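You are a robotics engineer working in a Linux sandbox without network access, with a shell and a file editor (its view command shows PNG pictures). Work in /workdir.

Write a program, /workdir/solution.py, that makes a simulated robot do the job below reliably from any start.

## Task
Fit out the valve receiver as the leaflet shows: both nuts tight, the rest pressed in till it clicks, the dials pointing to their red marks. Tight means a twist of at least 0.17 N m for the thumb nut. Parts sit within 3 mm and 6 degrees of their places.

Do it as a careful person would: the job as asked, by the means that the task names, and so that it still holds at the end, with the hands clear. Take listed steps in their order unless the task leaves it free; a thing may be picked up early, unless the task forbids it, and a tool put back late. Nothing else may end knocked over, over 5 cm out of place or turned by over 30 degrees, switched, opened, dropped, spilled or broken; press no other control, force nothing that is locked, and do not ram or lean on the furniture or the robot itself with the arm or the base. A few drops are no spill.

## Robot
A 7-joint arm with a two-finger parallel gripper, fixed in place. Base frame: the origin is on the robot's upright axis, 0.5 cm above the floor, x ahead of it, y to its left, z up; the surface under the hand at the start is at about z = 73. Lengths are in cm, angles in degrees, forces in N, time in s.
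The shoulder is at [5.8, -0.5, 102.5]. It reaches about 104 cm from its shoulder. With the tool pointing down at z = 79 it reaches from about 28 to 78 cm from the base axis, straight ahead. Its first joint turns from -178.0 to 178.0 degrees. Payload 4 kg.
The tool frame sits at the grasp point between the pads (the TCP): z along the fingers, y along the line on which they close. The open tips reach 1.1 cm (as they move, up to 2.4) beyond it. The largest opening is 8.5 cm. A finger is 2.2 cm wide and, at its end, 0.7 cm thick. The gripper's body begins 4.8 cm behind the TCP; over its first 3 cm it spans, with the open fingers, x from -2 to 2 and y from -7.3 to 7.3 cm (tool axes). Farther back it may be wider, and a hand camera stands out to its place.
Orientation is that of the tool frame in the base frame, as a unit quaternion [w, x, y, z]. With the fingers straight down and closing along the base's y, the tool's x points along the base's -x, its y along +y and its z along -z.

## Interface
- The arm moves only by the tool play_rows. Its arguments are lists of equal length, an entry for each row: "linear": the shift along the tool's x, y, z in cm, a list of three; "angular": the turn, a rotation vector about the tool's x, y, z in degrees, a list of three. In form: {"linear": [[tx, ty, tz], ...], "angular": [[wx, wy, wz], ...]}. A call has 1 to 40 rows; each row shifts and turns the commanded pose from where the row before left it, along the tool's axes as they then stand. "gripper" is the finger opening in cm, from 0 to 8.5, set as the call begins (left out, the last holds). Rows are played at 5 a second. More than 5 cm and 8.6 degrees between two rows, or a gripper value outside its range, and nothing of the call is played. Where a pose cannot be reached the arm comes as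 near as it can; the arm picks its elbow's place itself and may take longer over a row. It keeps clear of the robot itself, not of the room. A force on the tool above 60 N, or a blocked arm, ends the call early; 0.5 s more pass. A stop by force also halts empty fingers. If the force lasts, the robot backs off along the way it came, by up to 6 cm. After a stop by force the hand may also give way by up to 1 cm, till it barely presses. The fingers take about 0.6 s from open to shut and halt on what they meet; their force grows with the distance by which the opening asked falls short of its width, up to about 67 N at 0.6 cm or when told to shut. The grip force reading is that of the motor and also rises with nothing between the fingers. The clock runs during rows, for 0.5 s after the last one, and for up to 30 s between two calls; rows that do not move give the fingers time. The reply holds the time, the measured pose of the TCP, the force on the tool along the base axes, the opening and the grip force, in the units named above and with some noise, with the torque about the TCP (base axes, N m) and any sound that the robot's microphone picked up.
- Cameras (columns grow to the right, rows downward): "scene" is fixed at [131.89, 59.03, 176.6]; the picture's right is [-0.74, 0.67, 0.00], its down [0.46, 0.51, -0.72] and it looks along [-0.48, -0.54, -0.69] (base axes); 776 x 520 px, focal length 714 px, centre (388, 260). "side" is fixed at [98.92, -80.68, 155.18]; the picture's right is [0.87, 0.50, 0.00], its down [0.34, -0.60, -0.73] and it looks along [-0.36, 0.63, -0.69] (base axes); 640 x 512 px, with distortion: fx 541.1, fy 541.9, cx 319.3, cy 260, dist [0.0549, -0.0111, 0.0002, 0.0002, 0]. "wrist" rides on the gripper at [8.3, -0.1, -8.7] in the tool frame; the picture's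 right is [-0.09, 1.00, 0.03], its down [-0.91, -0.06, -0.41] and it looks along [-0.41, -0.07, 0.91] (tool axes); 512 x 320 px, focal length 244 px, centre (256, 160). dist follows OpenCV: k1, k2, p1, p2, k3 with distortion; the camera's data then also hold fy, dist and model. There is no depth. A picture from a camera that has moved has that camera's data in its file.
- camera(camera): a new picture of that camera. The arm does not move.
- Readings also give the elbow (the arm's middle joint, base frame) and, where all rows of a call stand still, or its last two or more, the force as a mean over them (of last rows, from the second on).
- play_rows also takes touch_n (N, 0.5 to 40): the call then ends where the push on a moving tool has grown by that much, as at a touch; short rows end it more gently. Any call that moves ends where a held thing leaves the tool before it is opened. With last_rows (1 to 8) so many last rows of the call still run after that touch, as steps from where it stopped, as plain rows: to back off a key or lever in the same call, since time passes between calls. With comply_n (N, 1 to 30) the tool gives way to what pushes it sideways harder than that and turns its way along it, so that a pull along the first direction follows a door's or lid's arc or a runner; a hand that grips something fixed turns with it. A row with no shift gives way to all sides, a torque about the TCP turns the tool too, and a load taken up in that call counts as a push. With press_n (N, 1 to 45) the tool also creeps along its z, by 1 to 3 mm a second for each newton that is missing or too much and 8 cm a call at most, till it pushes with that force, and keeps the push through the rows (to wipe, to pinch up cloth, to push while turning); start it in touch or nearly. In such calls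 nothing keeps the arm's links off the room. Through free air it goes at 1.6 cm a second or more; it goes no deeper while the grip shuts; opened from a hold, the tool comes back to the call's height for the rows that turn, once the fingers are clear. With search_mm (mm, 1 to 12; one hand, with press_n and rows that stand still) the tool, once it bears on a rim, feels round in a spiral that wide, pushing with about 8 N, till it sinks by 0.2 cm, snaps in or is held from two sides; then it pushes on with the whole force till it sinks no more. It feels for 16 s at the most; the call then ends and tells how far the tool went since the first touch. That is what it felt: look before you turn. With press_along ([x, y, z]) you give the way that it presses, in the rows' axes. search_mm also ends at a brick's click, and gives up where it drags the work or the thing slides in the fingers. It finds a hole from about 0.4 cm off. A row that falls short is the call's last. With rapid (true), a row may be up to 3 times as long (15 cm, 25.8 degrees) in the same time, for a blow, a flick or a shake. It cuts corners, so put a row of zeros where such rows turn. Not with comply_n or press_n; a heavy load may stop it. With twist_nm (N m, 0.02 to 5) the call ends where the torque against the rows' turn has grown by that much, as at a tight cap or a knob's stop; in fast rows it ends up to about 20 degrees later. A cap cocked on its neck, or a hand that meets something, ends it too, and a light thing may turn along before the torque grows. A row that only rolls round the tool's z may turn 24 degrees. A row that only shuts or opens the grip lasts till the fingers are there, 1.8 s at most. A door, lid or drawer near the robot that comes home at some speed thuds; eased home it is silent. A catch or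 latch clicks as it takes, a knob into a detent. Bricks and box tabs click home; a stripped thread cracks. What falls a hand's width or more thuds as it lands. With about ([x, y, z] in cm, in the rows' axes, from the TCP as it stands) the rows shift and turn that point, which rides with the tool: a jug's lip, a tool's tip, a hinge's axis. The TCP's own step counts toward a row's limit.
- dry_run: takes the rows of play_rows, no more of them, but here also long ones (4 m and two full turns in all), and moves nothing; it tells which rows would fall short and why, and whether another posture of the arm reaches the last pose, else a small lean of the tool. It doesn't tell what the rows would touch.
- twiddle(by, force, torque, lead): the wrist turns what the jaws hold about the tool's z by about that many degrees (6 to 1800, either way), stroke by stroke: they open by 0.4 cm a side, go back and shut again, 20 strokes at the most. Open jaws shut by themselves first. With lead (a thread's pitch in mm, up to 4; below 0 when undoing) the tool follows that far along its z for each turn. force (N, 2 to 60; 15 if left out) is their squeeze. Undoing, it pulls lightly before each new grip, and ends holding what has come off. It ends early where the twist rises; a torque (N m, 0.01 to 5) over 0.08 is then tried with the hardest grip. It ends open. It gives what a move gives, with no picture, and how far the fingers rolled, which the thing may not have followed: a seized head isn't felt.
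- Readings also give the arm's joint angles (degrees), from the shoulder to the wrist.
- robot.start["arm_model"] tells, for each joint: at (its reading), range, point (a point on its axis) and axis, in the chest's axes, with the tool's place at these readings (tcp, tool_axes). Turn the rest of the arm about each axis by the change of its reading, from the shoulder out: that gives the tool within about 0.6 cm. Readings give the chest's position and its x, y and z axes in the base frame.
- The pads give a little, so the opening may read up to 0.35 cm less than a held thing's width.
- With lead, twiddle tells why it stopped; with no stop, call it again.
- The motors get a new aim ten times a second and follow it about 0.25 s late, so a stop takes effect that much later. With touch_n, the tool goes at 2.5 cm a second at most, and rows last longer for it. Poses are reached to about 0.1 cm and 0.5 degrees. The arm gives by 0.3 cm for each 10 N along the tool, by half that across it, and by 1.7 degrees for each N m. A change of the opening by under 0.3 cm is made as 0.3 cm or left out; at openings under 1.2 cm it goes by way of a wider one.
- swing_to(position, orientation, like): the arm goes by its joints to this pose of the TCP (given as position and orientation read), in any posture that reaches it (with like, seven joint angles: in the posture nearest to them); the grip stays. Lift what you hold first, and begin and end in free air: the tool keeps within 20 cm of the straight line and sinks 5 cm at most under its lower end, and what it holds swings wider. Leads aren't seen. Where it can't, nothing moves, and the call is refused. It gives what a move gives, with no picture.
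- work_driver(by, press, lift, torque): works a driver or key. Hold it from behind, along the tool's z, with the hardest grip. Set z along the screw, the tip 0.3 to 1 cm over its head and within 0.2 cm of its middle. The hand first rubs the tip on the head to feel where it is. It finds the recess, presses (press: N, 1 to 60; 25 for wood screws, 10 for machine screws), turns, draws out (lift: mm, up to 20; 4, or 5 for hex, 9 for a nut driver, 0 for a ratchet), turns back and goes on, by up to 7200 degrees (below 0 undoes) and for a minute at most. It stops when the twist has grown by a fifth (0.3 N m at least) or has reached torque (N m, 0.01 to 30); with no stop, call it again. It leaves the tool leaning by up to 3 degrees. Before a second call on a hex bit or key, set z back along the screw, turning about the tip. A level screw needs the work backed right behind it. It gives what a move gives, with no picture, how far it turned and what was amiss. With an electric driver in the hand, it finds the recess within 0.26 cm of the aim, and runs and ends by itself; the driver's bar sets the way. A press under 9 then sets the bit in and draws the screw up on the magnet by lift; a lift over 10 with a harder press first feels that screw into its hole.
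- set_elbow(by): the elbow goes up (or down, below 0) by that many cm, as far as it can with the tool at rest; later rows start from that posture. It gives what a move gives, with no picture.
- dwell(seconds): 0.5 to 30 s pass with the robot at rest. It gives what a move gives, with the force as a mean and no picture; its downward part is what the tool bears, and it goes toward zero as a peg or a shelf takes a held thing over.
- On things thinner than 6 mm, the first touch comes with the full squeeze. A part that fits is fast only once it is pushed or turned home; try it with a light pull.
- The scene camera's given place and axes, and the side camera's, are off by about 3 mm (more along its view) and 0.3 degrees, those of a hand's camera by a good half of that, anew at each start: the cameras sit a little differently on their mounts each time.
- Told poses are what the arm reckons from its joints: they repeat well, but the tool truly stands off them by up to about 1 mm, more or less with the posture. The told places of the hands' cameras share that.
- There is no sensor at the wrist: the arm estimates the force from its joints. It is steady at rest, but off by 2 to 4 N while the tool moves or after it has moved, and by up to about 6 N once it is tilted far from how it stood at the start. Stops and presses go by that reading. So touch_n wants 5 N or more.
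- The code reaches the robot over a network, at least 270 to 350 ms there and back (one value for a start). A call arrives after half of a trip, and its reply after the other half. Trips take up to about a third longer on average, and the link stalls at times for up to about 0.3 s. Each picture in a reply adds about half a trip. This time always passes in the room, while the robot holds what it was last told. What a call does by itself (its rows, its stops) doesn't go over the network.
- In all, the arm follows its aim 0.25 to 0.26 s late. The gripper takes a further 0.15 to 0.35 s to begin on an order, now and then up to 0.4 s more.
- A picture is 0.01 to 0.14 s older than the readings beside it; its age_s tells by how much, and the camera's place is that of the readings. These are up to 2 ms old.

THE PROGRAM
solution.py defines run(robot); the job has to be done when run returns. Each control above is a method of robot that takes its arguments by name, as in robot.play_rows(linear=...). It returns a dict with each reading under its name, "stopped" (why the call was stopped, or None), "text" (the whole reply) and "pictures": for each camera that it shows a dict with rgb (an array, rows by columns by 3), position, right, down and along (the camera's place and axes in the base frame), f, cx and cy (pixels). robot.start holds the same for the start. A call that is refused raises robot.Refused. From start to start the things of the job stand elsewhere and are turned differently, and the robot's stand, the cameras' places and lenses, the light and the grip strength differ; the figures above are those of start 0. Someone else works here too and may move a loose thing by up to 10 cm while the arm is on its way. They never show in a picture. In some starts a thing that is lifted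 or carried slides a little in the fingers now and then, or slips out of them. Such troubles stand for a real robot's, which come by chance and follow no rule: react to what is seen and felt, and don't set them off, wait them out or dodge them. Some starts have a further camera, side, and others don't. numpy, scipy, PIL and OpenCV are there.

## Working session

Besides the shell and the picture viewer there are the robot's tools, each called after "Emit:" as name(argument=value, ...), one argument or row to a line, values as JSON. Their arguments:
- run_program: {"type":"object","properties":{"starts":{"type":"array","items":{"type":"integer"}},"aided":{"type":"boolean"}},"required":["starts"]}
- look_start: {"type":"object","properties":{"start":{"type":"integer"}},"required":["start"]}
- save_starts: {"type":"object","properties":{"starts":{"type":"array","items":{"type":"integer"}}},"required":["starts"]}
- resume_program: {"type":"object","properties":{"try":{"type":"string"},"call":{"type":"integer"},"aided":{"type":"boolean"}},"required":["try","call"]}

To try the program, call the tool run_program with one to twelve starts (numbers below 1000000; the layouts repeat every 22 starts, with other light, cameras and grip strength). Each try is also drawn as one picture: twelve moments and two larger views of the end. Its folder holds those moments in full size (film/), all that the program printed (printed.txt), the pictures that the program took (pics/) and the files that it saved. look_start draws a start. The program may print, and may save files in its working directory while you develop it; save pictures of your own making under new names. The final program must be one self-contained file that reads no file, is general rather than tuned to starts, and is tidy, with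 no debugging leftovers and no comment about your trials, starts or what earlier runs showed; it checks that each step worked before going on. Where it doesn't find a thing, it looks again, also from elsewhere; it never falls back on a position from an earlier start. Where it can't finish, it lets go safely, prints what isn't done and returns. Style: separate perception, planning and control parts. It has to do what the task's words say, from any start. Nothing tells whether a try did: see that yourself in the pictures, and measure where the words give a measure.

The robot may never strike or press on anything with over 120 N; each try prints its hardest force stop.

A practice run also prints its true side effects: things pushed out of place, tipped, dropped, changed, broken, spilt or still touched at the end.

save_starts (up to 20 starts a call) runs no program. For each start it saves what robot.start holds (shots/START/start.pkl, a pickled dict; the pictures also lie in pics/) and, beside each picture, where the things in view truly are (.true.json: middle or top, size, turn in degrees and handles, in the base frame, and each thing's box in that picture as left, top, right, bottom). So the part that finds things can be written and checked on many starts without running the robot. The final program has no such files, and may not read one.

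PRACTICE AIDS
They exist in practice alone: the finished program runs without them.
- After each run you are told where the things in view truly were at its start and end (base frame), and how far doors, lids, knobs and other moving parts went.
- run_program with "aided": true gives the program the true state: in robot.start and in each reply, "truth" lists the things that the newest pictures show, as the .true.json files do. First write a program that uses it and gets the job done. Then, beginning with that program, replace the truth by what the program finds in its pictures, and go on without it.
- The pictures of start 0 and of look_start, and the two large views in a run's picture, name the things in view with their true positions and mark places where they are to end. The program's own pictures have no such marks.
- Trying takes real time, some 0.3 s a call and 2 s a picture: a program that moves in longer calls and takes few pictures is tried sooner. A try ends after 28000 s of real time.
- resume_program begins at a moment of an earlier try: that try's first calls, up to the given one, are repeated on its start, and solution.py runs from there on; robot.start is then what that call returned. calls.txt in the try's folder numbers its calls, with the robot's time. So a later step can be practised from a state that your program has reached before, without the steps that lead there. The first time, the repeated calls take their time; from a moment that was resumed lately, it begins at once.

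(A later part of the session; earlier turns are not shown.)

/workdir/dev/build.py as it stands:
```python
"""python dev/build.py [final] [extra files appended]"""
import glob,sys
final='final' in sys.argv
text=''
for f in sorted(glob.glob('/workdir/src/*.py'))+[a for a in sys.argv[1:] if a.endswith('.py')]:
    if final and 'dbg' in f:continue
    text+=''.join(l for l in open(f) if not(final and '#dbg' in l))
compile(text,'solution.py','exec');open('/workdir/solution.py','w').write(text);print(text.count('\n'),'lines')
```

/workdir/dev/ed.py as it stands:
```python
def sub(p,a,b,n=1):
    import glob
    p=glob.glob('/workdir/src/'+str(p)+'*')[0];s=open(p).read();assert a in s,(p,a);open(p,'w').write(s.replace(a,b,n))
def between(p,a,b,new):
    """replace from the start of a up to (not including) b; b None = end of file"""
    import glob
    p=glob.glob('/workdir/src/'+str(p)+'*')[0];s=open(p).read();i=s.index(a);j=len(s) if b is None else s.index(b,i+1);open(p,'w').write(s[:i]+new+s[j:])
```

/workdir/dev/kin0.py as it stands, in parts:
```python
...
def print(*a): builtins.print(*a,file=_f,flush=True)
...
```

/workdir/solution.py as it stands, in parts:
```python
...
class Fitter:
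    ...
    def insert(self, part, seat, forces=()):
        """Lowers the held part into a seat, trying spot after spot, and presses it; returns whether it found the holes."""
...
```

```bash
cd /workdir && sed -n 2340,2800p solution.py
```

```text
class Scout:
    """Takes the wrist camera to where it has to look, and keeps the bench up to date."""

    def __init__(self, hand, bench):
        self.hand, self.bench = hand, bench

    def room(self):
        return Room(self.hand.arm, self.bench, self.hand.part)

    def aim(self, room, point, distance, others=(), sides=(Z,)):
        """Points the camera at a place, as far as the arm gets."""
        hand = self.hand
        if viewpoint := room.viewpoint(hand.mount.true, point, distance, hand.joints, others, sides):
            with suppress(Trouble):
                hand.travel(room, *viewpoint)
                if not hand.hold and hand.opening < 1.5:
                    hand.grip(8.5)

    def look_at(self, room, point, distance, others=(), sides=(Z,)):
        self.aim(room, point, distance, others, sides)
        return self.hand.look()

    def look_round(self, point, distance):
        """Two views of a point from different sides."""
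        room = self.room()
        view = self.look_at(room, point, distance)
        return [view, self.look_at(room, point, distance, [view])]

    def sweep(self, slant):
        """Views all over the table: from straight above, or slanting in toward the cabinet."""
        bench, room, views = self.bench, self.room(), []
        cells = [(column - 2.5, row * (-1) ** column) for column in range(6) for row in (-1, 0, 1)]
        points = [bench.board((15 + 5 * slant) * (X * x + Y * y)) for x, y in cells if slant or abs(x) > 1 or y < 1]
        for point in min(points, points[::-1], key=lambda order: norm(order[0] - self.hand.tool.t)):
            outward = unit((point - bench.cabinet.t) * [1, 1, 0])
            views.append(self.look_at(room, point, 27, sides=[unit(Z + slant * outward)]))
        return views

    def survey(self):
        """Finds the board, the leaflet, the cabinet and as many of the parts as it can."""
        hand, bench, room = self.hand, self.bench, self.room()
        rough = spot_board([View(hand.picture("scene"))]) or spot_board(
            [self.look_at(room, level(angle) * 55 + Z * NOMINAL_TABLE, 48) for angle in range(-75, 76, 30)])
        for across in (0, -10, 10) if rough else ():
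            pictures = []
            for along in range(-40, 41, 16):
                self.aim(room, rough(X * along + Y * across), 40)
                pictures.append(hand.picture("wrist"))
            hand.mount = calibrate_mount(hand.mount.told, pictures, hand.opening)
            overview = [View(picture, hand.mount, hand.opening) for picture in pictures]
            if bench.find_fixtures(overview):
                break
        else:
            raise Impasse("the board and the cabinet were not found")
        for slant in (0, SLANT):
            if bench.lost:
                views = self.sweep(slant)
                bench.find_table(overview + views)
                bench.find_parts(bench.lost, views, bench.board.t, (58, 34))
        bench.headroom = 0

    def follow(self, views, near):
        """Measures the board and the cabinet near a point; False if that was not there and had to be looked for."""
        bench = self.bench
        if not bench.over_cabinet(near):
            bench.refit_board(views, near)
        if bench.refit_cabinet(views, near):
            return True
        if not any(bench.find_cabinet(self.look_round(bench.cabinet.t, distance)) for distance in (34, 45)):
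            raise Trouble("the cabinet is not where it was")
        return False

    def check_cabinet(self, near):
        """Measures the cabinet from two sides."""
        views = self.look_round(self.bench.cabinet.t, 28)
        self.follow(views, near)

    def search(self, part):
        """Looks for a lost part round the place where it was last seen, then all over the table."""
        def found(views, centre, half):
            bench.recheck(bench.loose, views)
            for on_cabinet in (False, True):
                bench.find_parts(bench.lost, views, centre, half, on_cabinet, part.kind)
            return part.pose

        bench = self.bench
        if part.last_seen is not None:
            below = np.append(part.last_seen[:2], bench.floor(part.last_seen))
            if found(self.look_round(below, 28), below, 28):
                return
        part.effort += 2
        if not any(found(self.sweep(slant), bench.board.t, (64, 40)) for slant in (0, SLANT)):
            raise Impasse("it is nowhere to be seen")

    def close_views(self, part):
        """Views of a part from close by; of a lying valve also one of its pins."""
        pose, middle, room = part.pose, part.middle, self.room()
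        views = self.look_round(middle, 13 + part.shape.radius)
        if part.kind in VALVES and pose.axis[2] < 0.7:
            views.append(self.look_at(room, pose.t, 16, sides=[unit(Z - pose.axis)]))
        self.follow(views, middle)
        return views

    def inspect(self, part):
        """Measures a loose part from close by."""
        for _ in range(3):
            if not part.pose:
                self.search(part)
            views = self.close_views(part)
            self.bench.refit(part, views)
            if part.pose and norm(part.middle - part.last_seen) < 3:
                return
        raise Trouble("it is not where it seemed to be")


# ======================================================================================
# Control: the job
# ======================================================================================

SNAP_FORCES = (12, 20, 30, 40, 45, 45, 55)
SILENT_FORCES = {NUT: (), TRANSFORMER: (10,)}    # for the parts that do not click
MOST_EFFORT = 21     # attempts at one part; an impasse counts as three


@contextmanager
def noting_setbacks(part):
    """Lets the work go on after a step with a part has failed, or a fit or a plan has had no solution."""
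    try:
        yield
    except (Trouble, ValueError) as trouble:
        print(f"Setback with the {part.kind.name}: {trouble}.")
        part.trouble = trouble
        part.effort += 2 * isinstance(trouble, Impasse)


class Fitter:
    """Fits the parts in the leaflet's order."""

    def __init__(self, robot):
        self.hand, self.bench = Hand(robot), Bench()
        self.scout = Scout(self.hand, self.bench)

    def planner(self, part, without=()):
        return Planner(self.hand.arm, self.bench.without(without), part, self.hand.hold)

    def hover(self, stance):
        """Brings the hand, opened if it is empty, over a stance."""
        hand = self.hand
        if hand.hold:
            above = stance.tool.shifted(Z * HOVER)
        else:
            above = backed(stance.tool, stance.back).shifted(way_out(stance.tool) * HOVER)
            hand.grip(stance.opening)
        hand.travel(self.scout.room(), above, stance.wrist_way)

    def grasp(self, part, stance):
        """Closes the fingers on a part; gently where they get little of a light one, which a hard grip would shoot out."""
        hand, planned = self.hand, stance.hold
        part.tried.append(stance.tool)
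        self.hover(stance)
        part.pose, view = stance.part, hand.look()
        there = self.bench.confirm(part, view)
        if not there:
            raise Trouble("it has moved")
        arrived = hand.reach_in(part.pose @ planned.pose.inverse, stance.back)
        in_hand = hand.tool.inverse @ part.pose
        if arrived and planned.cost > POOR_GRIP and part.kind not in (TRANSFORMER, HORN):
            hand.clasp(planned.width)
        elif arrived:
            hand.grip(0)
        if not (arrived and 0.5 < hand.opening < planned.width + 0.6):
            hand.release(stance)
            raise Trouble("the fingers did not get hold of it")
        hold = Hold(in_hand, planned.contact, hand.opening + 0.1, np.inf, in_hand)
        if (firm := squeezed(part, hold)) and abs(hold.width - planned.width) < 0.5:
            hold.cost, hold.expected, hold.doubt = planned.cost, firm, 0.8
        hand.part, hand.hold, hand.clicked = part, hold, False

    def take(self, part, stance):
        hand = self.hand
        self.grasp(part, stance)
        for tool in self.scout.room().lifting(hand.tool, hand.opening, part):
            if not hand.feel_to(tool, 0.5, 25):
                hand.release(stance)
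                raise Trouble("it does not come away")
        view = hand.look()
        refit_hold(part, hand.hold, view)

    def lay_down(self, part, stance):
        """Leaves the held part on the ground or in a holder; it stays in the hand if it misses the holder."""
        hand = self.hand
        part.relays += 1
        if not self.bench.holder_at(part.kind, stance.part):
            self.hover(stance)
            hand.feel_to(stance.tool.shifted(Z * 0.05), 0.4, 7)
            hand.release(stance)
        elif (holder := self.line_up(part, stance)) and self.insert(part, holder):
            hand.release(stance)

    def put_away(self, taken):
        """Empties the hand: at a place that suits the next grip, else at any free one, else where the part came from."""
        hand, part = self.hand, self.hand.part
        for anyhow in (False, False, False, True, True):
            if hand.hold and (stance := self.planner(part).laying_down(taken, anyhow) or anyhow and taken):
                with noting_setbacks(part):
                    self.lay_down(part, stance)
                if hand.hold:
                    part.tried.append(stance.tool)
        if hand.hold:
            hand.feel_to(hand.tool.shifted(Z * (self.bench.table - hand.tool.t[2])), 0.4, 7)
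            hand.release()

    def line_up(self, part, stance):
        """Brings the held part just over a seat or holder; returns the pose of that, or None if the plan no longer holds."""
        hand, bench, hold, place = self.hand, self.bench, self.hand.hold, stance.part.t
        on_base = bench.base(place).inverse @ stance.part
        self.hover(stance)
        for height in (0.8, 0.25):
            view = hand.look()
            _, slid = refit_hold(part, hold, view)
            steady = self.scout.follow([view], place) and not slid and np.isfinite(hold.cost)
            if not steady:
                return None
            seat = bench.base(place) @ on_base
            hand.move(seat.shifted(seat.axis * (part.depth + height)) @ hold.pose.inverse, 0.5, 4, gripper=0)
        return seat

    def see_miss(self, part, on_base, mouth):
        """Where the camera sees the held part's foot, pressed on a seat, from the seat's mouth; None if the part has tipped."""
        hand, bench = self.hand, self.bench
        view, hold = hand.look(), replace(hand.hold, expected=hand.hold.pose)
        mark, _ = refit_hold(part, hold, view)
        (bench.refit_cabinet if bench.over_cabinet(mouth.t) else bench.refit_board)([view], mouth.t)
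        if mark > FOUND and angle_between(hold.pose.axis, hand.hold.pose.axis) > 6:
            hand.hold = replace(hold, expected=hold.pose)
            return None
        seat, foot = bench.base(mouth.t) @ on_base, Z * part.shape.bounds[0]
        return (part.pose(foot) - seat(foot + Z * part.depth)) @ mouth.R

    def insert(self, part, seat, forces=()):
        """Lowers the held part into a seat, trying spot after spot, and presses it; returns whether it found the holes."""
        def tool_at(spot, height):
            return (seat @ Pose(turn(Z * spot[2]))).shifted(mouth([*spot[:2], height]) - seat.t) @ hand.hold.pose.inverse

        hand, spot, landings = self.hand, np.zeros(3), [-0.2]
        on_base = self.bench.base(seat.t).inverse @ seat
        sight = (seat.t - hand.tool(hand.mount.true.t)) @ seat.R
        groping = Groping(part.kind, unit(sight), min(1 + 0.5 * part.misses, 2.5))
        mouth, hand.clicked = seat @ Pose(turn(Z * heading(sight)), Z * part.depth), False
        top, hand.hold.doubt = tool_at(spot, 0.2), Hold.doubt
        for poke in range(12):
            way_down = rows_between(top, tool_at(spot, -part.depth - 0.3), 0.12, 1)
            hand.play(rows_between(hand.tool, top, 0.3, 3) + [STILL] + way_down, touch_n=11)
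            press, landing = Press(hand, Pose(seat.R, part.pose.t)), mouth.inverse(part.pose.t)[2]
            surface = max(landings[-1], landing)
            would_tip = part.kind is PILOT and landing > -ENTERED and poke < 4    # its round pin is on the rim
            if not hand.clicked and landing > surface - ENTERED and not would_tip:
                press.wiggle(part.kind.play)
            reached = mouth.inverse(part.pose.t)
            if hand.clicked or reached[2] <= surface - ENTERED:
                press.drive(forces)
                return True
            seen = self.see_miss(part, on_base, mouth)
            if seen is None:
                break
            if not poke:
                groping.hint(spot, Z * landing, 1)
            groping.hint(reached, seen, 0.5)
            groping.missed(spot, np.r_[reached[:2], spot[2]], reached[2])
            landings.append(landing)
            spot = groping.next_spot(landing)
            top = tool_at(spot, surface + 0.35)
            hand.move(hand.tool.shifted(seat.axis * 1.6), 0.55)
        else:
            part.misses += 1
            if part.misses % 2 == 0:    # the part is to be laid down and measured anew
                hand.hold.cost = np.inf
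        hand.move(hand.tool.shifted(seat.axis * HOVER))
        return False

    def may_let_go(self, part):
        """Whether the held part is in its seat after a press.

        A part that has not clicked is left to be pressed from above; the first time only if it is well in.
        """
        hand, bench, hold = self.hand, self.bench, self.hand.hold
        part.presses += 1
        if hand.clicked:
            return True
        slide = max(-bench.misfit(part).t[2], 0)
        hold.expected = hold.pose @ Pose(t=Z * slide)
        view = hand.look()
        refit_hold(part, hold, view)
        bench.refit_cabinet([view], part.pose.t)
        if slide > 1 or part.kind is HORN or not bench.is_in_seat(part):
            return False
        return bench.misfit(part).t[2] < 0.55 * part.depth or part.kind in SILENT_FORCES or part.presses > 1

    def seat(self, part, stance):
        """One try at getting the held part into its seat."""
        hand = self.hand
        if not (seat := self.line_up(part, stance)):
            return
        part.tried.append(stance.tool)
        if not self.insert(part, seat, SILENT_FORCES.get(part.kind, SNAP_FORCES)):
            return self.scout.check_cabinet(seat.t)
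        if not self.may_let_go(part):
            hand.move(hand.tool.shifted(seat.axis * HOVER), 0.5)
            raise Trouble("it did not go home")
        hand.release(stance)
        part.settle(hand.clicked)
        part.tried.clear()
        view = hand.look()
        self.bench.refit_cabinet([view], seat.t)

    def fetch(self, part):
        """Takes a loose part and seats it or, if it cannot be held well for that, lays it down elsewhere."""
        blind = self.bench.hides_turn(part)
        taken = self.planner(part).taking(aside=blind)
        if not taken:
            if part.effort > 2:
                self.make_room(part)
            raise Impasse("there is no way to take it")
        if blind:
            taken.hold.cost = np.inf
        try:
            self.take(part, taken)
            for _ in range(3):
                if not (stance := self.hand.hold and self.planner(part).seating(taken)):
                    break
                self.seat(part, stance)
        finally:
            self.put_away(taken)

    def make_room(self, part):
        """Frees a part that cannot be taken: lays aside a neighbour that is in the way, or pushes the part along."""
        neighbours = self.bench.neighbours(part, 8)
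        for other in neighbours if self.planner(part, neighbours).taking() else ():
            self.scout.inspect(other)
            if taken := self.planner(other).taking(aside=True):
                try:
                    return self.take(other, taken)
                finally:
                    self.put_away(taken)
        if raking := part.pose and self.planner(part).raking():
            self.rake(*raking)
            part.pose = part.pose.shifted(raking[2])

    def rake(self, tool, wrist_way, shift):
        hand = self.hand
        hand.grip(0)
        hand.travel(self.scout.room(), tool.shifted(Z * HOVER), wrist_way)
        if hand.feel_to(tool, 0.4, 7):
            hand.feel_to(tool.shifted(shift), 0.3, 10)
        hand.move(hand.arm.raised(hand.tool, HOVER), 1.0)

    def tighten(self, nut):
        """Runs a nut down its stud, stroke by stroke, until it is tight."""
        hand, bench = self.hand, self.bench
        stance, span = self.planner(nut).stroke()
        if not stance:
            raise Impasse("there is no way to turn it")
        stance.opening = min(stance.opening, stance.hold.width + 0.9)
        on_cabinet = (bench.cabinet.inverse @ stance.tool).shifted(Z * np.clip(bench.misfit(nut).t[2] - 0.1, 0.05, 0.25))
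        nut.tried.append(stance.tool)
        self.hover(stance)
        if not self.scout.follow([hand.look()], stance.part.t):
            raise Trouble("the cabinet has moved")
        try:
            if not hand.reach_in(bench.cabinet @ on_cabinet, stance.back):
                raise Trouble("the fingers did not get round it")
            nut.done = hand.screw_down(bench.cabinet @ on_cabinet, stance, span)
        finally:
            hand.release(stance)
        self.scout.check_cabinet(stance.part.t)

    def set_dial(self, dial):
        """Checks that a dial points to its mark, and turns it there if it does not."""
        hand, bench = self.hand, self.bench
        dial.pose = bench.seat(dial)
        views = self.scout.close_views(dial)
        _, dial.pose = bench.sharpen(dial, dial.pose, views, bench.screens(dial, dial.middle))
        error = heading(bench.misfit(dial).R[:, 0])
        dial.done = abs(error) < 3
        if not dial.done and (stance := self.planner(dial).goal.best()):
            self.grasp(dial, stance)
            hand.orbit(hand.tool.inverse @ bench.seat(dial), -error, 2, twist_nm=0.5)
            hand.release(stance)

    def push_home(self, part):
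        """Presses with the shut fingers on a part that is in its seat but not home."""
        hand = self.hand
        if not (stance := self.planner(part).pushing()):
            raise Impasse("there is no way to press it")
        part.tried.append(stance.tool)
        self.hover(stance)
        hand.clicked = False
        hand.feel_to(stance.tool.shifted(-0.3 * Z), 0.2, 8)
        Press(hand, Pose(self.bench.cabinet.R, hand.tool(stance.hold.contact))).drive(SILENT_FORCES.get(part.kind, SNAP_FORCES))
        part.settle(hand.clicked or hand.tool.t[2] < stance.tool.t[2] + 0.15)
        if part.home and not hand.clicked and part.kind not in SILENT_FORCES:
            print(f"The {part.kind.name} is fully down, but no click was heard.")
        hand.move(hand.tool.shifted(Z * HOVER), 1.0)

    def advance(self, part):
        """Looks how a part stands, and does the next thing that it needs."""
        if part.kind is DIAL and part.home:
            return self.set_dial(part)
        self.scout.inspect(part)
        part.seated = self.bench.is_in_seat(part) and (part.home or part.kind is not HORN)
        if not part.seated:
            return self.fetch(part)
        if part.kind is NUT:
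            return self.tighten(part)
        if part.home or (part.kind is TRANSFORMER and self.bench.misfit(part).t[2] < 0.5):
            part.done = True
        else:
            self.push_home(part)

    def attempt(self, part):
        part.effort += 1
        with noting_setbacks(part):
            self.advance(part)

    def work(self):
        """Does the steps in order. Within a step, a part that gives trouble waits for the others, unless it was dropped."""
        self.scout.survey()
        parts = iter(self.bench.parts)
        for step in [[next(parts) for _ in step] for step in STEPS]:
            while pending := [part for part in step if not part.done and part.effort < MOST_EFFORT]:
                self.attempt(min(pending, key=lambda part: -1 if isinstance(part.trouble, Slip) else part.effort // 3))

    def withdraw(self):
        """Leaves the hand empty and well above the bench."""
        hand = self.hand
        with suppress(Trouble):
            if hand.hold:
                hand.release()
            hand.move(hand.arm.raised(hand.tool, max(self.bench.table + 32 - hand.tool.t[2], 0)))


def run(robot):
    fitter = Fitter(robot)
    try:
        fitter.work()
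    except Trouble as trouble:
        print(f"Nothing is fitted: {trouble}.")
    finally:
        fitter.withdraw()
        for part in fitter.bench.parts:
            if not part.done:
                print(f"The {part.kind.name} is not done: {part.trouble}.")
```

```bash
cd /workdir && python - <<'E'
import sys; sys.path.insert(0,'dev')
from ed import sub
sub('55','''POOR_GRIP = 0.6    # the''','''POOR_GRIP = 0.6       # the''')
sub('55','''RELAY_COST = 1.0
''','''RELAY_COST = 1.0      # of laying a part down on its way and taking it anew
''')
sub('55','''RIM_COST = 3.5     # of''','''RIM_COST = 3.5        # of''')
E
python dev/build.py final && python dev/lint.py; grep -n -A4 "^POOR_GRIP" solution.py; cp solution.py tmp/solution_040.py; rm -rf tmp/src_run040; cp -r src tmp/src_run040; python -c "
print([(s,s%22) for s in range(506,550)])"; df -h . | tail -1; ls
```

```text
2792 lines
odd attrs {'Refused', 'equations', 'query', 'play_rows', 'swing_to'}
long lines []
1625:POOR_GRIP = 0.6       # the cost of a grip above which the pads get little of a part
1626-RELAY_COST = 1.0      # of laying a part down on its way and taking it anew
1627-SHALLOW_COST = 1.5    # of carrying a part to its seat in the very tips of the fingers
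1628-RIM_COST = 3.5        # of pressing a stiff coil once more by its rim, about which it can swing
1629-HOVER = 3.0
[(506, 0), (507, 1), (508, 2), (509, 3), (510, 4), (511, 5), (512, 6), (513, 7), (514, 8), (515, 9), (516, 10), (517, 11), (518, 12), (519, 13), (520, 14), (521, 15), (522, 16), (523, 17), (524, 18), (525, 19), (526, 20), (527, 21), (528, 0), (529, 1), (530, 2), (531, 3), (532, 4), (533, 5), (534, 6), (535, 7), (536, 8), (537, 9), (538, 10), (539, 11), (540, 12), (541, 13), (542, 14), (543, 15), (544, 16), (545, 17), (546, 18), (547, 19), (548, 20), (549, 21)]
/dev/vda        252G   13G   69G  16% /
dev
pics
runs
shots
solution.py
src
start0
tmp
```

Emit:
run_program(
  starts=[506,508,510,512,513,515,517,519,521,522,524,526],
  aided=false,
)

```text
start 506: the simulator could not run this start; take another

start 508: the program ran to its end; ended at 2269 s after 995 calls; force stops 0; side effects: none; picture: runs/040_start508/film.png
truly, at the start (base frame, cm): receiver cabinet middle [70.9, -8.2, 77.7], turned -14.0 degrees; iron transformer middle [41.8, 23.9, 75.4], turned 174.0 degrees; red valve middle [51.9, -45.3, 75.3], turned 161.0 degrees; gold valve middle [45.9, -49.0, 75.0], turned -22.0 degrees; silver valve middle [48.9, -27.3, 78.5], turned 90.0 degrees; green tuning coil middle [55.8, -39.2, 78.0], turned 90.0 degrees; orange tuning coil middle [60.0, -28.7, 75.5], turned 173.0 degrees; plug-in condenser middle [60.4, -37.4, 74.9], turned 125.0 degrees; plug-in condenser middle [62.5, 26.7, 74.9], turned 29.0 degrees; tuning dial middle [66.8, 10.9, 75.2], turned -75.0 degrees; tuning dial middle [62.5, 21.8, 75.2], turned 46.0 degrees; pilot light middle [58.7, -44.7, 74.1], turned 102.0 degrees; thumb nut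 middle [58.9, 8.7, 75.1], turned -81.0 degrees; thumb nut middle [66.5, -35.9, 75.1], turned -92.0 degrees; loudspeaker horn middle [51.0, 6.4, 77.4], turned 1.0 degrees; receiver leaflet middle [33.1, -8.4, 86.7], turned 90.0 degrees
truly, at the end (base frame, cm): receiver cabinet middle [71.2, -8.2, 77.6], turned -14.0 degrees; iron transformer middle [82.8, -11.1, 81.1], turned 166.0 degrees; red valve middle [67.4, -2.1, 84.0], turned -104.0 degrees; gold valve middle [72.7, -3.4, 83.8], turned -104.0 degrees; silver valve middle [77.9, -4.8, 83.6], turned -14.0 degrees; green tuning coil middle [61.8, 0.2, 83.7], turned -14.0 degrees; orange tuning coil middle [60.9, -3.6, 83.1], turned 166.0 degrees; plug-in condenser middle [68.8, -7.0, 81.5], turned 166.0 degrees; plug-in condenser middle [74.2, -8.3, 81.3], turned 166.0 degrees; tuning dial middle [65.4, -11.1, 81.0], turned -14.0 degrees; tuning dial middle [72.0, -12.8, 80.7], turned -13.0 degrees; pilot light middle [77.2, -14.0, 81.3], turned -161.0 degrees; thumb nut middle [83.9, -6.2, 80.3], turned 101.0 degrees; thumb nut middle [81.6, -15.7, 80.4], turned 62.0 degrees; loudspeaker horn middle [58.9, -10.1, 85.9], turned -14.0 degrees; teal project board middle [55.5, -8.3, 75.8], turned 90.0 degrees
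Setback with the thumb nut: no clear way for the arm.
Setback with the pilot light: no clear way for the arm.
Setback with the pilot light: no clear way for the arm.

start 510: the program ran to its end; ended at 2120 s after 920 calls; force stops 0; side effects: none; picture: runs/040_start510/film.png
truly, at the start (base frame, cm): receiver cabinet middle [62.6, 41.1, 78.6], turned -174.0 degrees; iron transformer middle [26.9, 53.7, 77.2], turned 25.0 degrees; red valve middle [61.3, 3.1, 76.3], turned -33.0 degrees; gold valve middle [90.2, 6.7, 76.0], turned -141.0 degrees; silver valve middle [58.0, 16.4, 79.3], turned 129.0 degrees; green tuning coil middle [70.1, 11.8, 78.8], turned -51.0 degrees; orange tuning coil middle [68.2, 22.2, 76.9], turned 12.0 degrees; plug-in condenser middle [72.1, 26.2, 75.8], turned -33.0 degrees; plug-in condenser middle [73.7, 5.4, 75.1], turned 41.0 degrees; tuning dial middle [47.7, 52.0, 76.2], turned -57.0 degrees; tuning dial middle [34.0, 68.5, 75.5], turned 94.0 degrees; pilot light middle [77.1, 21.8, 75.6], turned 69.0 degrees; thumb nut middle [41.1, 47.4, 76.0], turned 128.0 degrees; thumb nut middle [19.8, 44.3, 75.3], turned 5.0 degrees; loudspeaker horn middle [37.7, 43.0, 78.3], turned 11.0 degrees; receiver leaflet middle [34.1, 20.4, 87.7], turned 129.0 degrees
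truly, at the end (base frame, cm): receiver cabinet middle [63.0, 41.4, 78.6], turned -173.0 degrees; iron transformer middle [52.0, 40.3, 82.7], turned 7.0 degrees; red valve middle [68.8, 37.6, 84.4], turned 7.0 degrees; gold valve middle [63.7, 37.0, 84.6], turned 97.0 degrees; silver valve middle [58.7, 36.4, 84.8], turned 7.0 degrees; green tuning coil middle [74.5, 37.3, 83.7], turned 7.0 degrees; orange tuning coil middle [74.1, 41.0, 83.1], turned -173.0 degrees; plug-in condenser middle [60.6, 40.7, 82.3], turned -173.0 degrees; plug-in condenser middle [65.8, 41.3, 82.1], turned -173.0 degrees; tuning dial middle [67.4, 46.2, 81.3], turned -173.0 degrees; tuning dial middle [60.9, 45.4, 81.5], turned -173.0 degrees; pilot light middle [56.0, 44.8, 82.5], turned -123.0 degrees; thumb nut middle [52.5, 35.6, 82.0], turned -69.0 degrees; thumb nut middle [51.4, 44.8, 81.8], turned -79.0 degrees; loudspeaker horn middle [73.8, 47.6, 85.5], turned -173.0 degrees; teal project board middle [51.7, 34.6, 76.8], turned 129.0 degrees

start 512: the program ran to its end; ended at 1947 s after 865 calls; force stops 0; side effects: none; picture: runs/040_start512/film.png
truly, at the start (base frame, cm): receiver cabinet middle [45.2, 47.0, 78.2], turned 136.0 degrees; iron transformer middle [20.8, 61.7, 76.8], turned 150.0 degrees; red valve middle [58.3, 31.7, 78.9], turned 36.0 degrees; gold valve middle [59.5, 11.7, 75.6], turned -155.0 degrees; silver valve middle [52.4, 27.0, 78.9], turned -129.0 degrees; green tuning coil middle [65.1, 24.2, 78.4], turned 138.0 degrees; orange tuning coil middle [69.9, 18.9, 75.0], turned -131.0 degrees; plug-in condenser middle [52.9, 22.2, 75.5], turned -10.0 degrees; plug-in condenser middle [74.5, 29.7, 75.5], turned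 7.0 degrees; tuning dial middle [34.8, 61.6, 75.8], turned 150.0 degrees; tuning dial middle [15.9, 76.9, 75.1], turned -150.0 degrees; pilot light middle [62.1, 35.4, 76.6], turned 130.0 degrees; thumb nut middle [29.8, 44.6, 75.6], turned 116.0 degrees; thumb nut middle [27.9, 60.5, 75.6], turned -149.0 degrees; loudspeaker horn middle [23.8, 52.9, 80.1], turned -132.0 degrees; receiver leaflet middle [28.3, 27.3, 87.3], turned 138.0 degrees
truly, at the end (base frame, cm): receiver cabinet middle [45.4, 47.2, 78.2], turned 136.0 degrees; iron transformer middle [37.4, 54.9, 81.9], turned -44.0 degrees; red valve middle [45.9, 40.3, 84.1], turned 136.0 degrees; gold valve middle [42.2, 43.8, 84.1], turned -44.0 degrees; silver valve middle [38.5, 47.3, 84.1], turned -134.0 degrees; green tuning coil middle [49.4, 35.7, 83.6], turned -43.0 degrees; orange tuning coil middle [52.0, 38.4, 83.1], turned 136.0 degrees; plug-in condenser middle [43.2, 48.6, 81.9], turned 135.0 degrees; plug-in condenser middle [46.9, 45.0, 81.9], turned 136.0 degrees; tuning dial middle [51.7, 46.8, 81.2], turned 137.0 degrees; tuning dial middle [47.0, 51.3, 81.2], turned 137.0 degrees; pilot light middle [43.4, 54.7, 82.0], turned 174.0 degrees; thumb nut middle [40.6, 58.2, 81.2], turned -6.0 degrees; thumb nut middle [34.2, 51.5, 81.2], turned -7.0 degrees; loudspeaker horn middle [56.7, 42.9, 85.6], turned 136.0 degrees; teal project board middle [43.6, 44.0, 76.4], turned 138.0 degrees
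Setback with the transformer: it has moved.

start 513: the program ran to its end; ended at 2871 s after 1177 calls; force stops 0; side effects: none; picture: runs/040_start513/film.png
truly, at the start (base frame, cm): receiver cabinet middle [49.6, 18.9, 78.3], turned 39.0 degrees; iron transformer middle [65.9, -10.1, 76.8], turned 90.0 degrees; red valve middle [64.2, 38.0, 76.4], turned -56.0 degrees; gold valve middle [59.7, 41.0, 76.3], turned -2.0 degrees; silver valve middle [87.3, 51.9, 75.6], turned 5.0 degrees; green tuning coil middle [62.2, 51.4, 78.5], turned -89.0 degrees; orange tuning coil middle [49.4, 45.9, 75.2], turned 52.0 degrees; plug-in condenser middle [66.8, 58.0, 74.6], turned 14.0 degrees; plug-in condenser middle [63.8, 45.4, 75.4], turned -153.0 degrees; tuning dial middle [54.8, 1.4, 75.8], turned 138.0 degrees; tuning dial middle [53.6, -6.8, 75.8], turned 66.0 degrees; pilot light middle [48.3, 55.1, 74.7], turned -148.0 degrees; thumb nut middle [71.1, 14.5, 75.6], turned 137.0 degrees; thumb nut middle [76.8, -5.0, 74.8], turned -109.0 degrees; loudspeaker horn middle [63.5, -3.2, 77.9], turned -89.0 degrees; teal project board middle [62.5, 20.9, 76.4], turned -89.0 degrees
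truly, at the end (base frame, cm): receiver cabinet middle [49.4, 18.9, 78.2], turned 39.0 degrees; iron transformer middle [58.3, 26.2, 82.5], turned 38.0 degrees; red valve middle [41.9, 19.5, 84.1], turned -141.0 degrees; gold valve middle [46.2, 22.7, 84.3], turned -141.0 degrees; silver valve middle [50.4, 26.0, 84.5], turned 39.0 degrees; green tuning coil middle [36.8, 16.5, 83.3], turned -142.0 degrees; orange tuning coil middle [39.2, 13.5, 82.8], turned 38.0 degrees; plug-in condenser middle [51.0, 21.1, 82.1], turned -142.0 degrees; plug-in condenser middle [46.8, 17.7, 81.9], turned 38.0 degrees; tuning dial middle [48.0, 12.5, 81.3], turned 39.0 degrees; tuning dial middle [53.3, 16.7, 81.5], turned 39.0 degrees; pilot light middle [57.3, 20.0, 82.5], turned 153.0 degrees; thumb nut middle [61.4, 22.4, 81.9], turned -156.0 degrees; thumb nut middle [55.4, 30.0, 81.6], turned -80.0 degrees; loudspeaker horn middle [43.0, 7.9, 85.7], turned 39.0 degrees; teal project board middle [62.6, 21.0, 76.4], turned -89.0 degrees
Setback with the thumb nut: it has moved.
Setback with the thumb nut: it slipped out of the fingers.
Setback with the thumb nut: it slipped out of the fingers.
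Setback with the condenser: it slipped out of the fingers.
Setback with the condenser: the fingers did not get hold of it.
Setback with the condenser: there is no way to take it.
Setback with the condenser: there is no way to take it.
Setback with the pilot light: it slipped out of the fingers.
Setback with the pilot light: it slipped out of the fingers.
Setback with the silver valve: it slipped out of the fingers.

start 515: the program ran to its end; ended at 2287 s after 1002 calls; force stops 0; side effects: none; picture: runs/040_start515/film.png
truly, at the start (base frame, cm): receiver cabinet middle [58.2, 42.6, 77.3], turned 31.0 degrees; iron transformer middle [33.4, 56.0, 75.8], turned -51.0 degrees; red valve middle [91.9, 19.1, 74.6], turned -175.0 degrees; gold valve middle [64.2, 10.5, 78.1], turned 128.0 degrees; silver valve middle [57.4, 10.9, 75.3], turned -137.0 degrees; green tuning coil middle [72.8, 10.6, 77.5], turned 128.0 degrees; orange tuning coil middle [60.8, 5.9, 74.2], turned 94.0 degrees; plug-in condenser middle [68.9, 20.2, 74.4], turned 31.0 degrees; plug-in condenser middle [77.7, 7.2, 74.0], turned 121.0 degrees; tuning dial middle [45.5, 56.2, 74.8], turned -162.0 degrees; tuning dial middle [35.6, 67.5, 74.4], turned -138.0 degrees; pilot light middle [65.9, -4.0, 73.7], turned -152.0 degrees; thumb nut middle [39.3, 53.2, 74.6], turned -151.0 degrees; thumb nut middle [29.7, 61.7, 73.8], turned 165.0 degrees; loudspeaker horn middle [34.9, 47.1, 79.3], turned -142.0 degrees; receiver leaflet middle [36.1, 20.6, 86.2], turned 128.0 degrees
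truly, at the end (base frame, cm): receiver cabinet middle [58.5, 42.9, 77.3], turned 31.0 degrees; iron transformer middle [68.5, 48.9, 81.2], turned 31.0 degrees; red valve middle [51.6, 44.3, 83.5], turned -149.0 degrees; gold valve middle [56.1, 47.0, 83.5], turned -59.0 degrees; silver valve middle [60.7, 49.8, 83.5], turned 121.0 degrees; green tuning coil middle [45.9, 42.0, 83.0], turned 32.0 degrees; orange tuning coil middle [47.9, 38.7, 82.4], turned -148.0 degrees; plug-in condenser middle [60.5, 44.8, 81.1], turned -149.0 degrees; plug-in condenser middle [55.9, 42.0, 81.1], turned -148.0 degrees; tuning dial middle [56.4, 36.6, 80.4], turned 31.0 degrees; tuning dial middle [62.2, 40.2, 80.4], turned 31.0 degrees; pilot light middle [66.7, 42.9, 81.2], turned 113.0 degrees; thumb nut middle [65.9, 53.1, 80.4], turned 3.0 degrees; thumb nut middle [71.0, 44.8, 80.4], turned 128.0 degrees; loudspeaker horn middle [51.1, 32.7, 85.1], turned 32.0 degrees; receiver leaflet middle [36.1, 20.5, 86.2], turned 128.0 degrees
Setback with the thumb nut: it did not go home.

start 517: the program ran to its end; ended at 2080 s after 881 calls; force stops 0; side effects: none; picture: runs/040_start517/film.png
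truly, at the start (base frame, cm): receiver cabinet middle [67.4, -3.0, 77.7], turned -12.0 degrees; iron transformer middle [55.1, 30.9, 76.1], turned 78.0 degrees; red valve middle [50.9, -50.1, 74.9], turned -46.0 degrees; gold valve middle [65.8, -31.3, 75.7], turned -54.0 degrees; silver valve middle [53.3, -22.0, 75.7], turned -42.0 degrees; green tuning coil middle [55.7, -33.5, 77.9], turned 86.0 degrees; orange tuning coil middle [44.9, -30.8, 74.8], turned 175.0 degrees; plug-in condenser middle [59.4, -32.0, 74.8], turned 155.0 degrees; plug-in condenser middle [68.9, -39.5, 74.0], turned -14.0 degrees; tuning dial middle [70.0, 18.0, 75.1], turned 156.0 degrees; tuning dial middle [66.4, 27.3, 75.1], turned 136.0 degrees; pilot light middle [62.3, -24.1, 74.8], turned 102.0 degrees; thumb nut middle [63.8, 10.6, 75.0], turned -39.0 degrees; thumb nut middle [64.4, 31.9, 75.0], turned 69.0 degrees; loudspeaker horn middle [59.4, 18.8, 77.3], turned -100.0 degrees; receiver leaflet middle [35.4, -0.6, 86.5], turned 86.0 degrees
truly, at the end (base frame, cm): receiver cabinet middle [67.7, -3.1, 77.7], turned -13.0 degrees; iron transformer middle [79.3, -5.7, 81.7], turned -13.0 degrees; red valve middle [63.5, 3.0, 84.1], turned 77.0 degrees; gold valve middle [68.8, 1.7, 84.1], turned 77.0 degrees; silver valve middle [74.2, 0.6, 84.1], turned -103.0 degrees; green tuning coil middle [57.7, 5.3, 83.5], turned 168.0 degrees; orange tuning coil middle [56.9, 1.4, 82.9], turned 167.0 degrees; plug-in condenser middle [65.1, -1.9, 81.6], turned -13.0 degrees; plug-in condenser middle [70.6, -3.1, 81.6], turned 167.0 degrees; tuning dial middle [61.7, -6.2, 80.9], turned -12.0 degrees; tuning dial middle [68.5, -7.7, 80.9], turned -12.0 degrees; pilot light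 middle [73.7, -8.9, 81.8], turned -105.0 degrees; thumb nut middle [80.5, -0.8, 80.9], turned 74.0 degrees; thumb nut middle [78.3, -10.6, 80.9], turned -86.0 degrees; loudspeaker horn middle [55.0, -5.3, 85.7], turned -13.0 degrees; receiver leaflet middle [35.4, -0.6, 86.5], turned 86.0 degrees
Setback with the condenser: it has moved.

start 519: the program ran to its end; ended at 2023 s after 915 calls; force stops 0; side effects: none; picture: runs/040_start519/film.png
truly, at the start (base frame, cm): receiver cabinet middle [48.9, 47.8, 77.4], turned 39.0 degrees; iron transformer middle [18.2, 55.5, 75.9], turned 126.0 degrees; red valve middle [67.3, 17.2, 78.1], turned 139.0 degrees; gold valve middle [59.4, 19.4, 75.5], turned -173.0 degrees; silver valve middle [72.4, 29.0, 75.5], turned 119.0 degrees; green tuning coil middle [70.7, 23.1, 77.6], turned 139.0 degrees; orange tuning coil middle [72.6, 14.5, 74.2], turned -109.0 degrees; plug-in condenser middle [66.3, 32.4, 74.6], turned -41.0 degrees; plug-in condenser middle [75.9, 33.5, 74.6], turned 129.0 degrees; tuning dial middle [43.1, 64.0, 74.6], turned -162.0 degrees; tuning dial middle [29.8, 66.9, 74.9], turned -46.0 degrees; pilot light middle [78.8, 20.8, 73.8], turned -52.0 degrees; thumb nut middle [36.1, 56.3, 74.8], turned -81.0 degrees; thumb nut middle [23.4, 70.3, 74.0], turned -51.0 degrees; loudspeaker horn middle [27.4, 51.2, 79.4], turned -131.0 degrees; purple t-shirt middle [4.3, 66.6, 76.5], its own corners (two of the hem, then the upper outer ends) [[9.0, 72.5, 73.3], [4.9, 67.2, 73.3], [-5.3, 69.9, 73.2], [14.6, 66.1, 73.2]], the middle of its top edge [-3.7, 60.5, 73.5], 21% lying open
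truly, at the end (base frame, cm): receiver cabinet middle [49.0, 47.6, 77.4], turned 39.0 degrees; iron transformer middle [58.0, 54.7, 81.2], turned 39.0 degrees; red valve middle [42.0, 48.1, 83.5], turned -141.0 degrees; gold valve middle [46.0, 51.3, 83.5], turned 129.0 degrees; silver valve middle [50.2, 54.6, 83.5], turned -141.0 degrees; green tuning coil middle [36.8, 45.2, 82.9], turned -140.0 degrees; orange tuning coil middle [39.2, 42.2, 82.4], turned -141.0 degrees; plug-in condenser middle [46.6, 46.4, 81.1], turned 39.0 degrees; plug-in condenser middle [50.7, 49.7, 81.1], turned -141.0 degrees; tuning dial middle [52.9, 45.4, 80.5], turned 38.0 degrees; tuning dial middle [47.7, 41.3, 80.5], turned 38.0 degrees; pilot light middle [57.0, 48.6, 81.3], turned 167.0 degrees; thumb nut middle [54.9, 58.5, 80.5], turned 92.0 degrees; thumb nut middle [60.9, 51.0, 80.5], turned 140.0 degrees; loudspeaker horn middle [43.1, 36.8, 85.0], turned 39.0 degrees; receiver leaflet middle [33.2, 25.5, 86.4], turned 139.0 degrees
Setback with the orange coil: it has moved.
Setback with the silver valve: no clear way for the arm.

start 521: the program ran to its end; ended at 2677 s after 1147 calls; force stops 0; side effects: none; picture: runs/040_start521/film.png
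truly, at the start (base frame, cm): receiver cabinet middle [61.1, 28.8, 78.1], turned 21.0 degrees; iron transformer middle [38.0, 47.8, 76.6], turned -44.0 degrees; red valve middle [69.1, -2.0, 76.2], turned 58.0 degrees; gold valve middle [67.8, 4.3, 78.8], turned -51.0 degrees; silver valve middle [63.8, 7.5, 78.8], turned 43.0 degrees; green tuning coil middle [76.0, 4.5, 78.3], turned -53.0 degrees; orange tuning coil middle [70.6, 7.7, 75.4], turned -51.0 degrees; plug-in condenser middle [75.9, 10.1, 75.3], turned -73.0 degrees; plug-in condenser middle [79.1, 21.4, 74.6], turned -20.0 degrees; tuning dial middle [52.4, 45.3, 75.7], turned -176.0 degrees; tuning dial middle [37.3, 61.2, 75.0], turned -165.0 degrees; pilot light middle [83.6, 10.2, 75.4], turned 8.0 degrees; thumb nut middle [50.9, 50.5, 75.5], turned 27.0 degrees; thumb nut middle [46.5, 53.6, 75.5], turned -91.0 degrees; loudspeaker horn middle [39.4, 39.0, 80.0], turned -141.0 degrees; receiver leaflet middle [41.1, 11.9, 87.2], turned 130.0 degrees
truly, at the end (base frame, cm): receiver cabinet middle [61.3, 28.8, 78.1], turned 20.0 degrees; iron transformer middle [71.8, 32.7, 81.8], turned 20.0 degrees; red valve middle [54.9, 31.4, 84.0], turned 110.0 degrees; gold valve middle [59.7, 33.2, 84.0], turned -160.0 degrees; silver valve middle [64.5, 35.0, 84.0], turned -160.0 degrees; green tuning coil middle [49.3, 30.3, 83.5], turned 20.0 degrees; orange tuning coil middle [50.6, 26.8, 82.9], turned -161.0 degrees; plug-in condenser middle [58.7, 28.5, 81.7], turned -160.0 degrees; plug-in condenser middle [63.5, 30.3, 81.7], turned 20.0 degrees; tuning dial middle [64.3, 25.6, 81.1], turned 20.0 degrees; tuning dial middle [58.2, 23.3, 81.1], turned 21.0 degrees; pilot light middle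 [69.0, 27.3, 81.9], turned 150.0 degrees; thumb nut middle [73.3, 28.4, 81.1], turned 33.0 degrees; thumb nut middle [70.1, 37.1, 81.1], turned 50.0 degrees; loudspeaker horn middle [52.5, 20.6, 85.5], turned 20.0 degrees; receiver leaflet middle [41.5, 11.7, 87.2], turned 130.0 degrees
Setback with the transformer: it has moved.
Setback with the orange coil: it slipped out of the fingers.
Setback with the orange coil: there is no way to take it.
Setback with the horn: it slipped out of the fingers.

start 522: the program ran to its end; ended at 2219 s after 968 calls; force stops 0; side effects: none; picture: runs/040_start522/film.png
truly, at the start (base frame, cm): receiver cabinet middle [72.1, -13.6, 76.9], turned 163.0 degrees; iron transformer middle [58.3, 15.3, 75.5], turned -99.0 degrees; red valve middle [54.5, -32.8, 75.1], turned 16.0 degrees; gold valve middle [50.2, -37.2, 77.7], turned -99.0 degrees; silver valve middle [51.9, -49.5, 74.5], turned 21.0 degrees; green tuning coil middle [56.3, -42.7, 77.2], turned 86.0 degrees; orange tuning coil middle [61.9, -45.0, 76.6], turned -132.0 degrees; plug-in condenser middle [44.8, -38.8, 73.7], turned -94.0 degrees; plug-in condenser middle [68.0, -31.7, 74.2], turned -73.0 degrees; tuning dial middle [68.0, 2.1, 74.6], turned 57.0 degrees; tuning dial middle [67.8, 23.8, 73.9], turned 117.0 degrees; pilot light middle [61.3, -37.8, 74.3], turned 150.0 degrees; thumb nut middle [58.4, 2.5, 74.4], turned 130.0 degrees; thumb nut middle [61.1, 8.0, 74.4], turned 1.0 degrees; loudspeaker horn middle [53.3, 7.4, 78.9], turned 176.0 degrees; receiver leaflet middle [35.9, -11.7, 86.1], turned 86.0 degrees
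truly, at the end (base frame, cm): receiver cabinet middle [72.4, -13.6, 76.9], turned 163.0 degrees; iron transformer middle [61.8, -10.4, 81.0], turned -17.0 degrees; red valve middle [76.2, -19.7, 82.6], turned -17.0 degrees; gold valve middle [71.3, -18.1, 82.8], turned 73.0 degrees; silver valve middle [66.4, -16.6, 83.0], turned 163.0 degrees; green tuning coil middle [81.3, -22.1, 81.9], turned 163.0 degrees; orange tuning coil middle [82.3, -18.5, 81.3], turned 163.0 degrees; plug-in condenser middle [74.8, -14.9, 80.4], turned 163.0 degrees; plug-in condenser middle [69.9, -13.4, 80.6], turned 163.0 degrees; tuning dial middle [72.1, -9.3, 79.9], turned 164.0 degrees; tuning dial middle [78.3, -11.1, 79.6], turned 162.0 degrees; pilot light middle [67.3, -7.8, 80.8], turned -93.0 degrees; thumb nut middle [60.5, -14.9, 80.3], turned 103.0 degrees; thumb nut middle [63.2, -6.0, 80.2], turned -108.0 degrees; loudspeaker horn middle [84.6, -12.4, 83.8], turned 163.0 degrees; teal project board middle [58.4, -13.6, 75.2], turned 86.0 degrees
Setback with the dial: it slipped out of the fingers.
Setback with the pilot light: it slipped out of the fingers.
Setback with the red valve: it slipped out of the fingers.

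start 524: the program ran to its end; ended at 2208 s after 935 calls; force stops 0; side effects: none; picture: runs/040_start524/film.png
truly, at the start (base frame, cm): receiver cabinet middle [65.4, -6.9, 78.4], turned 154.0 degrees; iron transformer middle [50.4, 19.1, 76.8], turned 104.0 degrees; red valve middle [47.2, -39.0, 76.3], turned -150.0 degrees; gold valve middle [69.2, -34.1, 76.3], turned 5.0 degrees; silver valve middle [50.7, -30.8, 79.1], turned 93.0 degrees; green tuning coil middle [59.7, -40.1, 78.4], turned -76.0 degrees; orange tuning coil middle [60.9, -31.5, 75.4], turned -178.0 degrees; plug-in condenser middle [48.8, -48.5, 75.1], turned 69.0 degrees; plug-in condenser middle [64.2, -47.9, 75.0], turned 90.0 degrees; tuning dial middle [63.7, 13.0, 75.8], turned 143.0 degrees; tuning dial middle [62.0, 19.4, 75.8], turned 85.0 degrees; pilot light middle [66.1, -31.5, 75.4], turned 144.0 degrees; thumb nut middle [55.4, 11.1, 75.6], turned 5.0 degrees; thumb nut middle [62.3, 26.3, 74.8], turned 102.0 degrees; loudspeaker horn middle [48.4, 10.3, 80.4], turned -177.0 degrees; receiver leaflet middle [34.1, -12.5, 87.2], turned 93.0 degrees
truly, at the end (base frame, cm): receiver cabinet middle [65.4, -7.0, 78.4], turned 154.0 degrees; iron transformer middle [54.6, -1.9, 82.3], turned -26.0 degrees; red valve middle [68.1, -13.8, 84.7], turned 64.0 degrees; gold valve middle [63.2, -11.4, 84.7], turned -116.0 degrees; silver valve middle [58.3, -9.1, 84.7], turned -116.0 degrees; green tuning coil middle [73.1, -17.3, 84.1], turned 155.0 degrees; orange tuning coil middle [74.8, -13.7, 83.5], turned 155.0 degrees; plug-in condenser middle [62.6, -6.3, 82.2], turned 154.0 degrees; plug-in condenser middle [67.6, -8.7, 82.2], turned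 155.0 degrees; tuning dial middle [71.9, -5.3, 81.5], turned 154.0 degrees; tuning dial middle [65.6, -2.3, 81.5], turned 155.0 degrees; pilot light middle [60.8, 0.0, 82.3], turned 8.0 degrees; thumb nut middle [52.5, -6.3, 81.5], turned -15.0 degrees; thumb nut middle [56.8, 2.6, 81.5], turned -125.0 degrees; loudspeaker horn middle [78.2, -7.6, 86.3], turned 154.0 degrees; teal project board middle [56.6, -11.3, 76.4], turned 93.0 degrees
Setback with the thumb nut: it has moved.

start 526: the program ran to its end; ended at 2540 s after 1052 calls; force stops 0; side effects: none; picture: runs/040_start526/film.png
truly, at the start (base frame, cm): receiver cabinet middle [77.8, 4.1, 77.1], turned 114.0 degrees; iron transformer middle [57.4, 40.2, 75.9], turned -80.0 degrees; red valve middle [42.5, -17.2, 74.7], turned -178.0 degrees; gold valve middle [70.9, -24.4, 75.2], turned -57.0 degrees; silver valve middle [49.1, -9.2, 75.5], turned 94.0 degrees; green tuning coil middle [57.6, -17.5, 77.4], turned 76.0 degrees; orange tuning coil middle [45.9, -23.1, 74.3], turned -92.0 degrees; plug-in condenser middle [72.0, -16.7, 73.8], turned 19.0 degrees; plug-in condenser middle [55.8, -10.7, 74.5], turned -111.0 degrees; tuning dial middle [68.1, 30.0, 74.9], turned 130.0 degrees; tuning dial middle [65.1, 50.6, 74.2], turned -122.0 degrees; pilot light middle [64.1, -27.2, 73.8], turned -121.0 degrees; thumb nut middle [58.9, 34.3, 74.7], turned -30.0 degrees; thumb nut middle [43.5, 44.3, 74.0], turned -155.0 degrees; loudspeaker horn middle [52.8, 31.4, 79.4], turned 179.0 degrees; receiver leaflet middle [36.5, 11.1, 86.4], turned 90.0 degrees
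truly, at the end (base frame, cm): receiver cabinet middle [78.3, 4.3, 77.1], turned 114.0 degrees; iron transformer middle [73.8, 14.9, 81.1], turned -66.0 degrees; red valve middle [76.3, -2.4, 83.3], turned 114.0 degrees; gold valve middle [74.2, 2.4, 83.4], turned -156.0 degrees; silver valve middle [72.1, 7.2, 83.4], turned 114.0 degrees; green tuning coil middle [77.7, -8.2, 82.7], turned -66.0 degrees; orange tuning coil middle [81.2, -6.6, 82.0], turned 114.0 degrees; plug-in condenser middle [76.8, 6.5, 80.9], turned 114.0 degrees; plug-in condenser middle [79.0, 1.6, 80.8], turned 113.0 degrees; tuning dial middle [81.6, 7.6, 80.1], turned 113.0 degrees; tuning dial middle [84.3, 1.5, 80.0], turned 113.0 degrees; pilot light middle [79.5, 12.3, 80.9], turned -118.0 degrees; thumb nut middle [69.4, 12.9, 80.5], turned -26.0 degrees; thumb nut middle [78.2, 16.8, 80.2], turned 55.0 degrees; loudspeaker horn middle [87.6, -4.2, 84.4], turned 114.0 degrees; teal project board middle [59.4, 10.2, 75.5], turned 89.0 degrees
Setback with the thumb nut: it slipped out of the fingers.
Setback with the thumb nut: it slipped out of the fingers.
```

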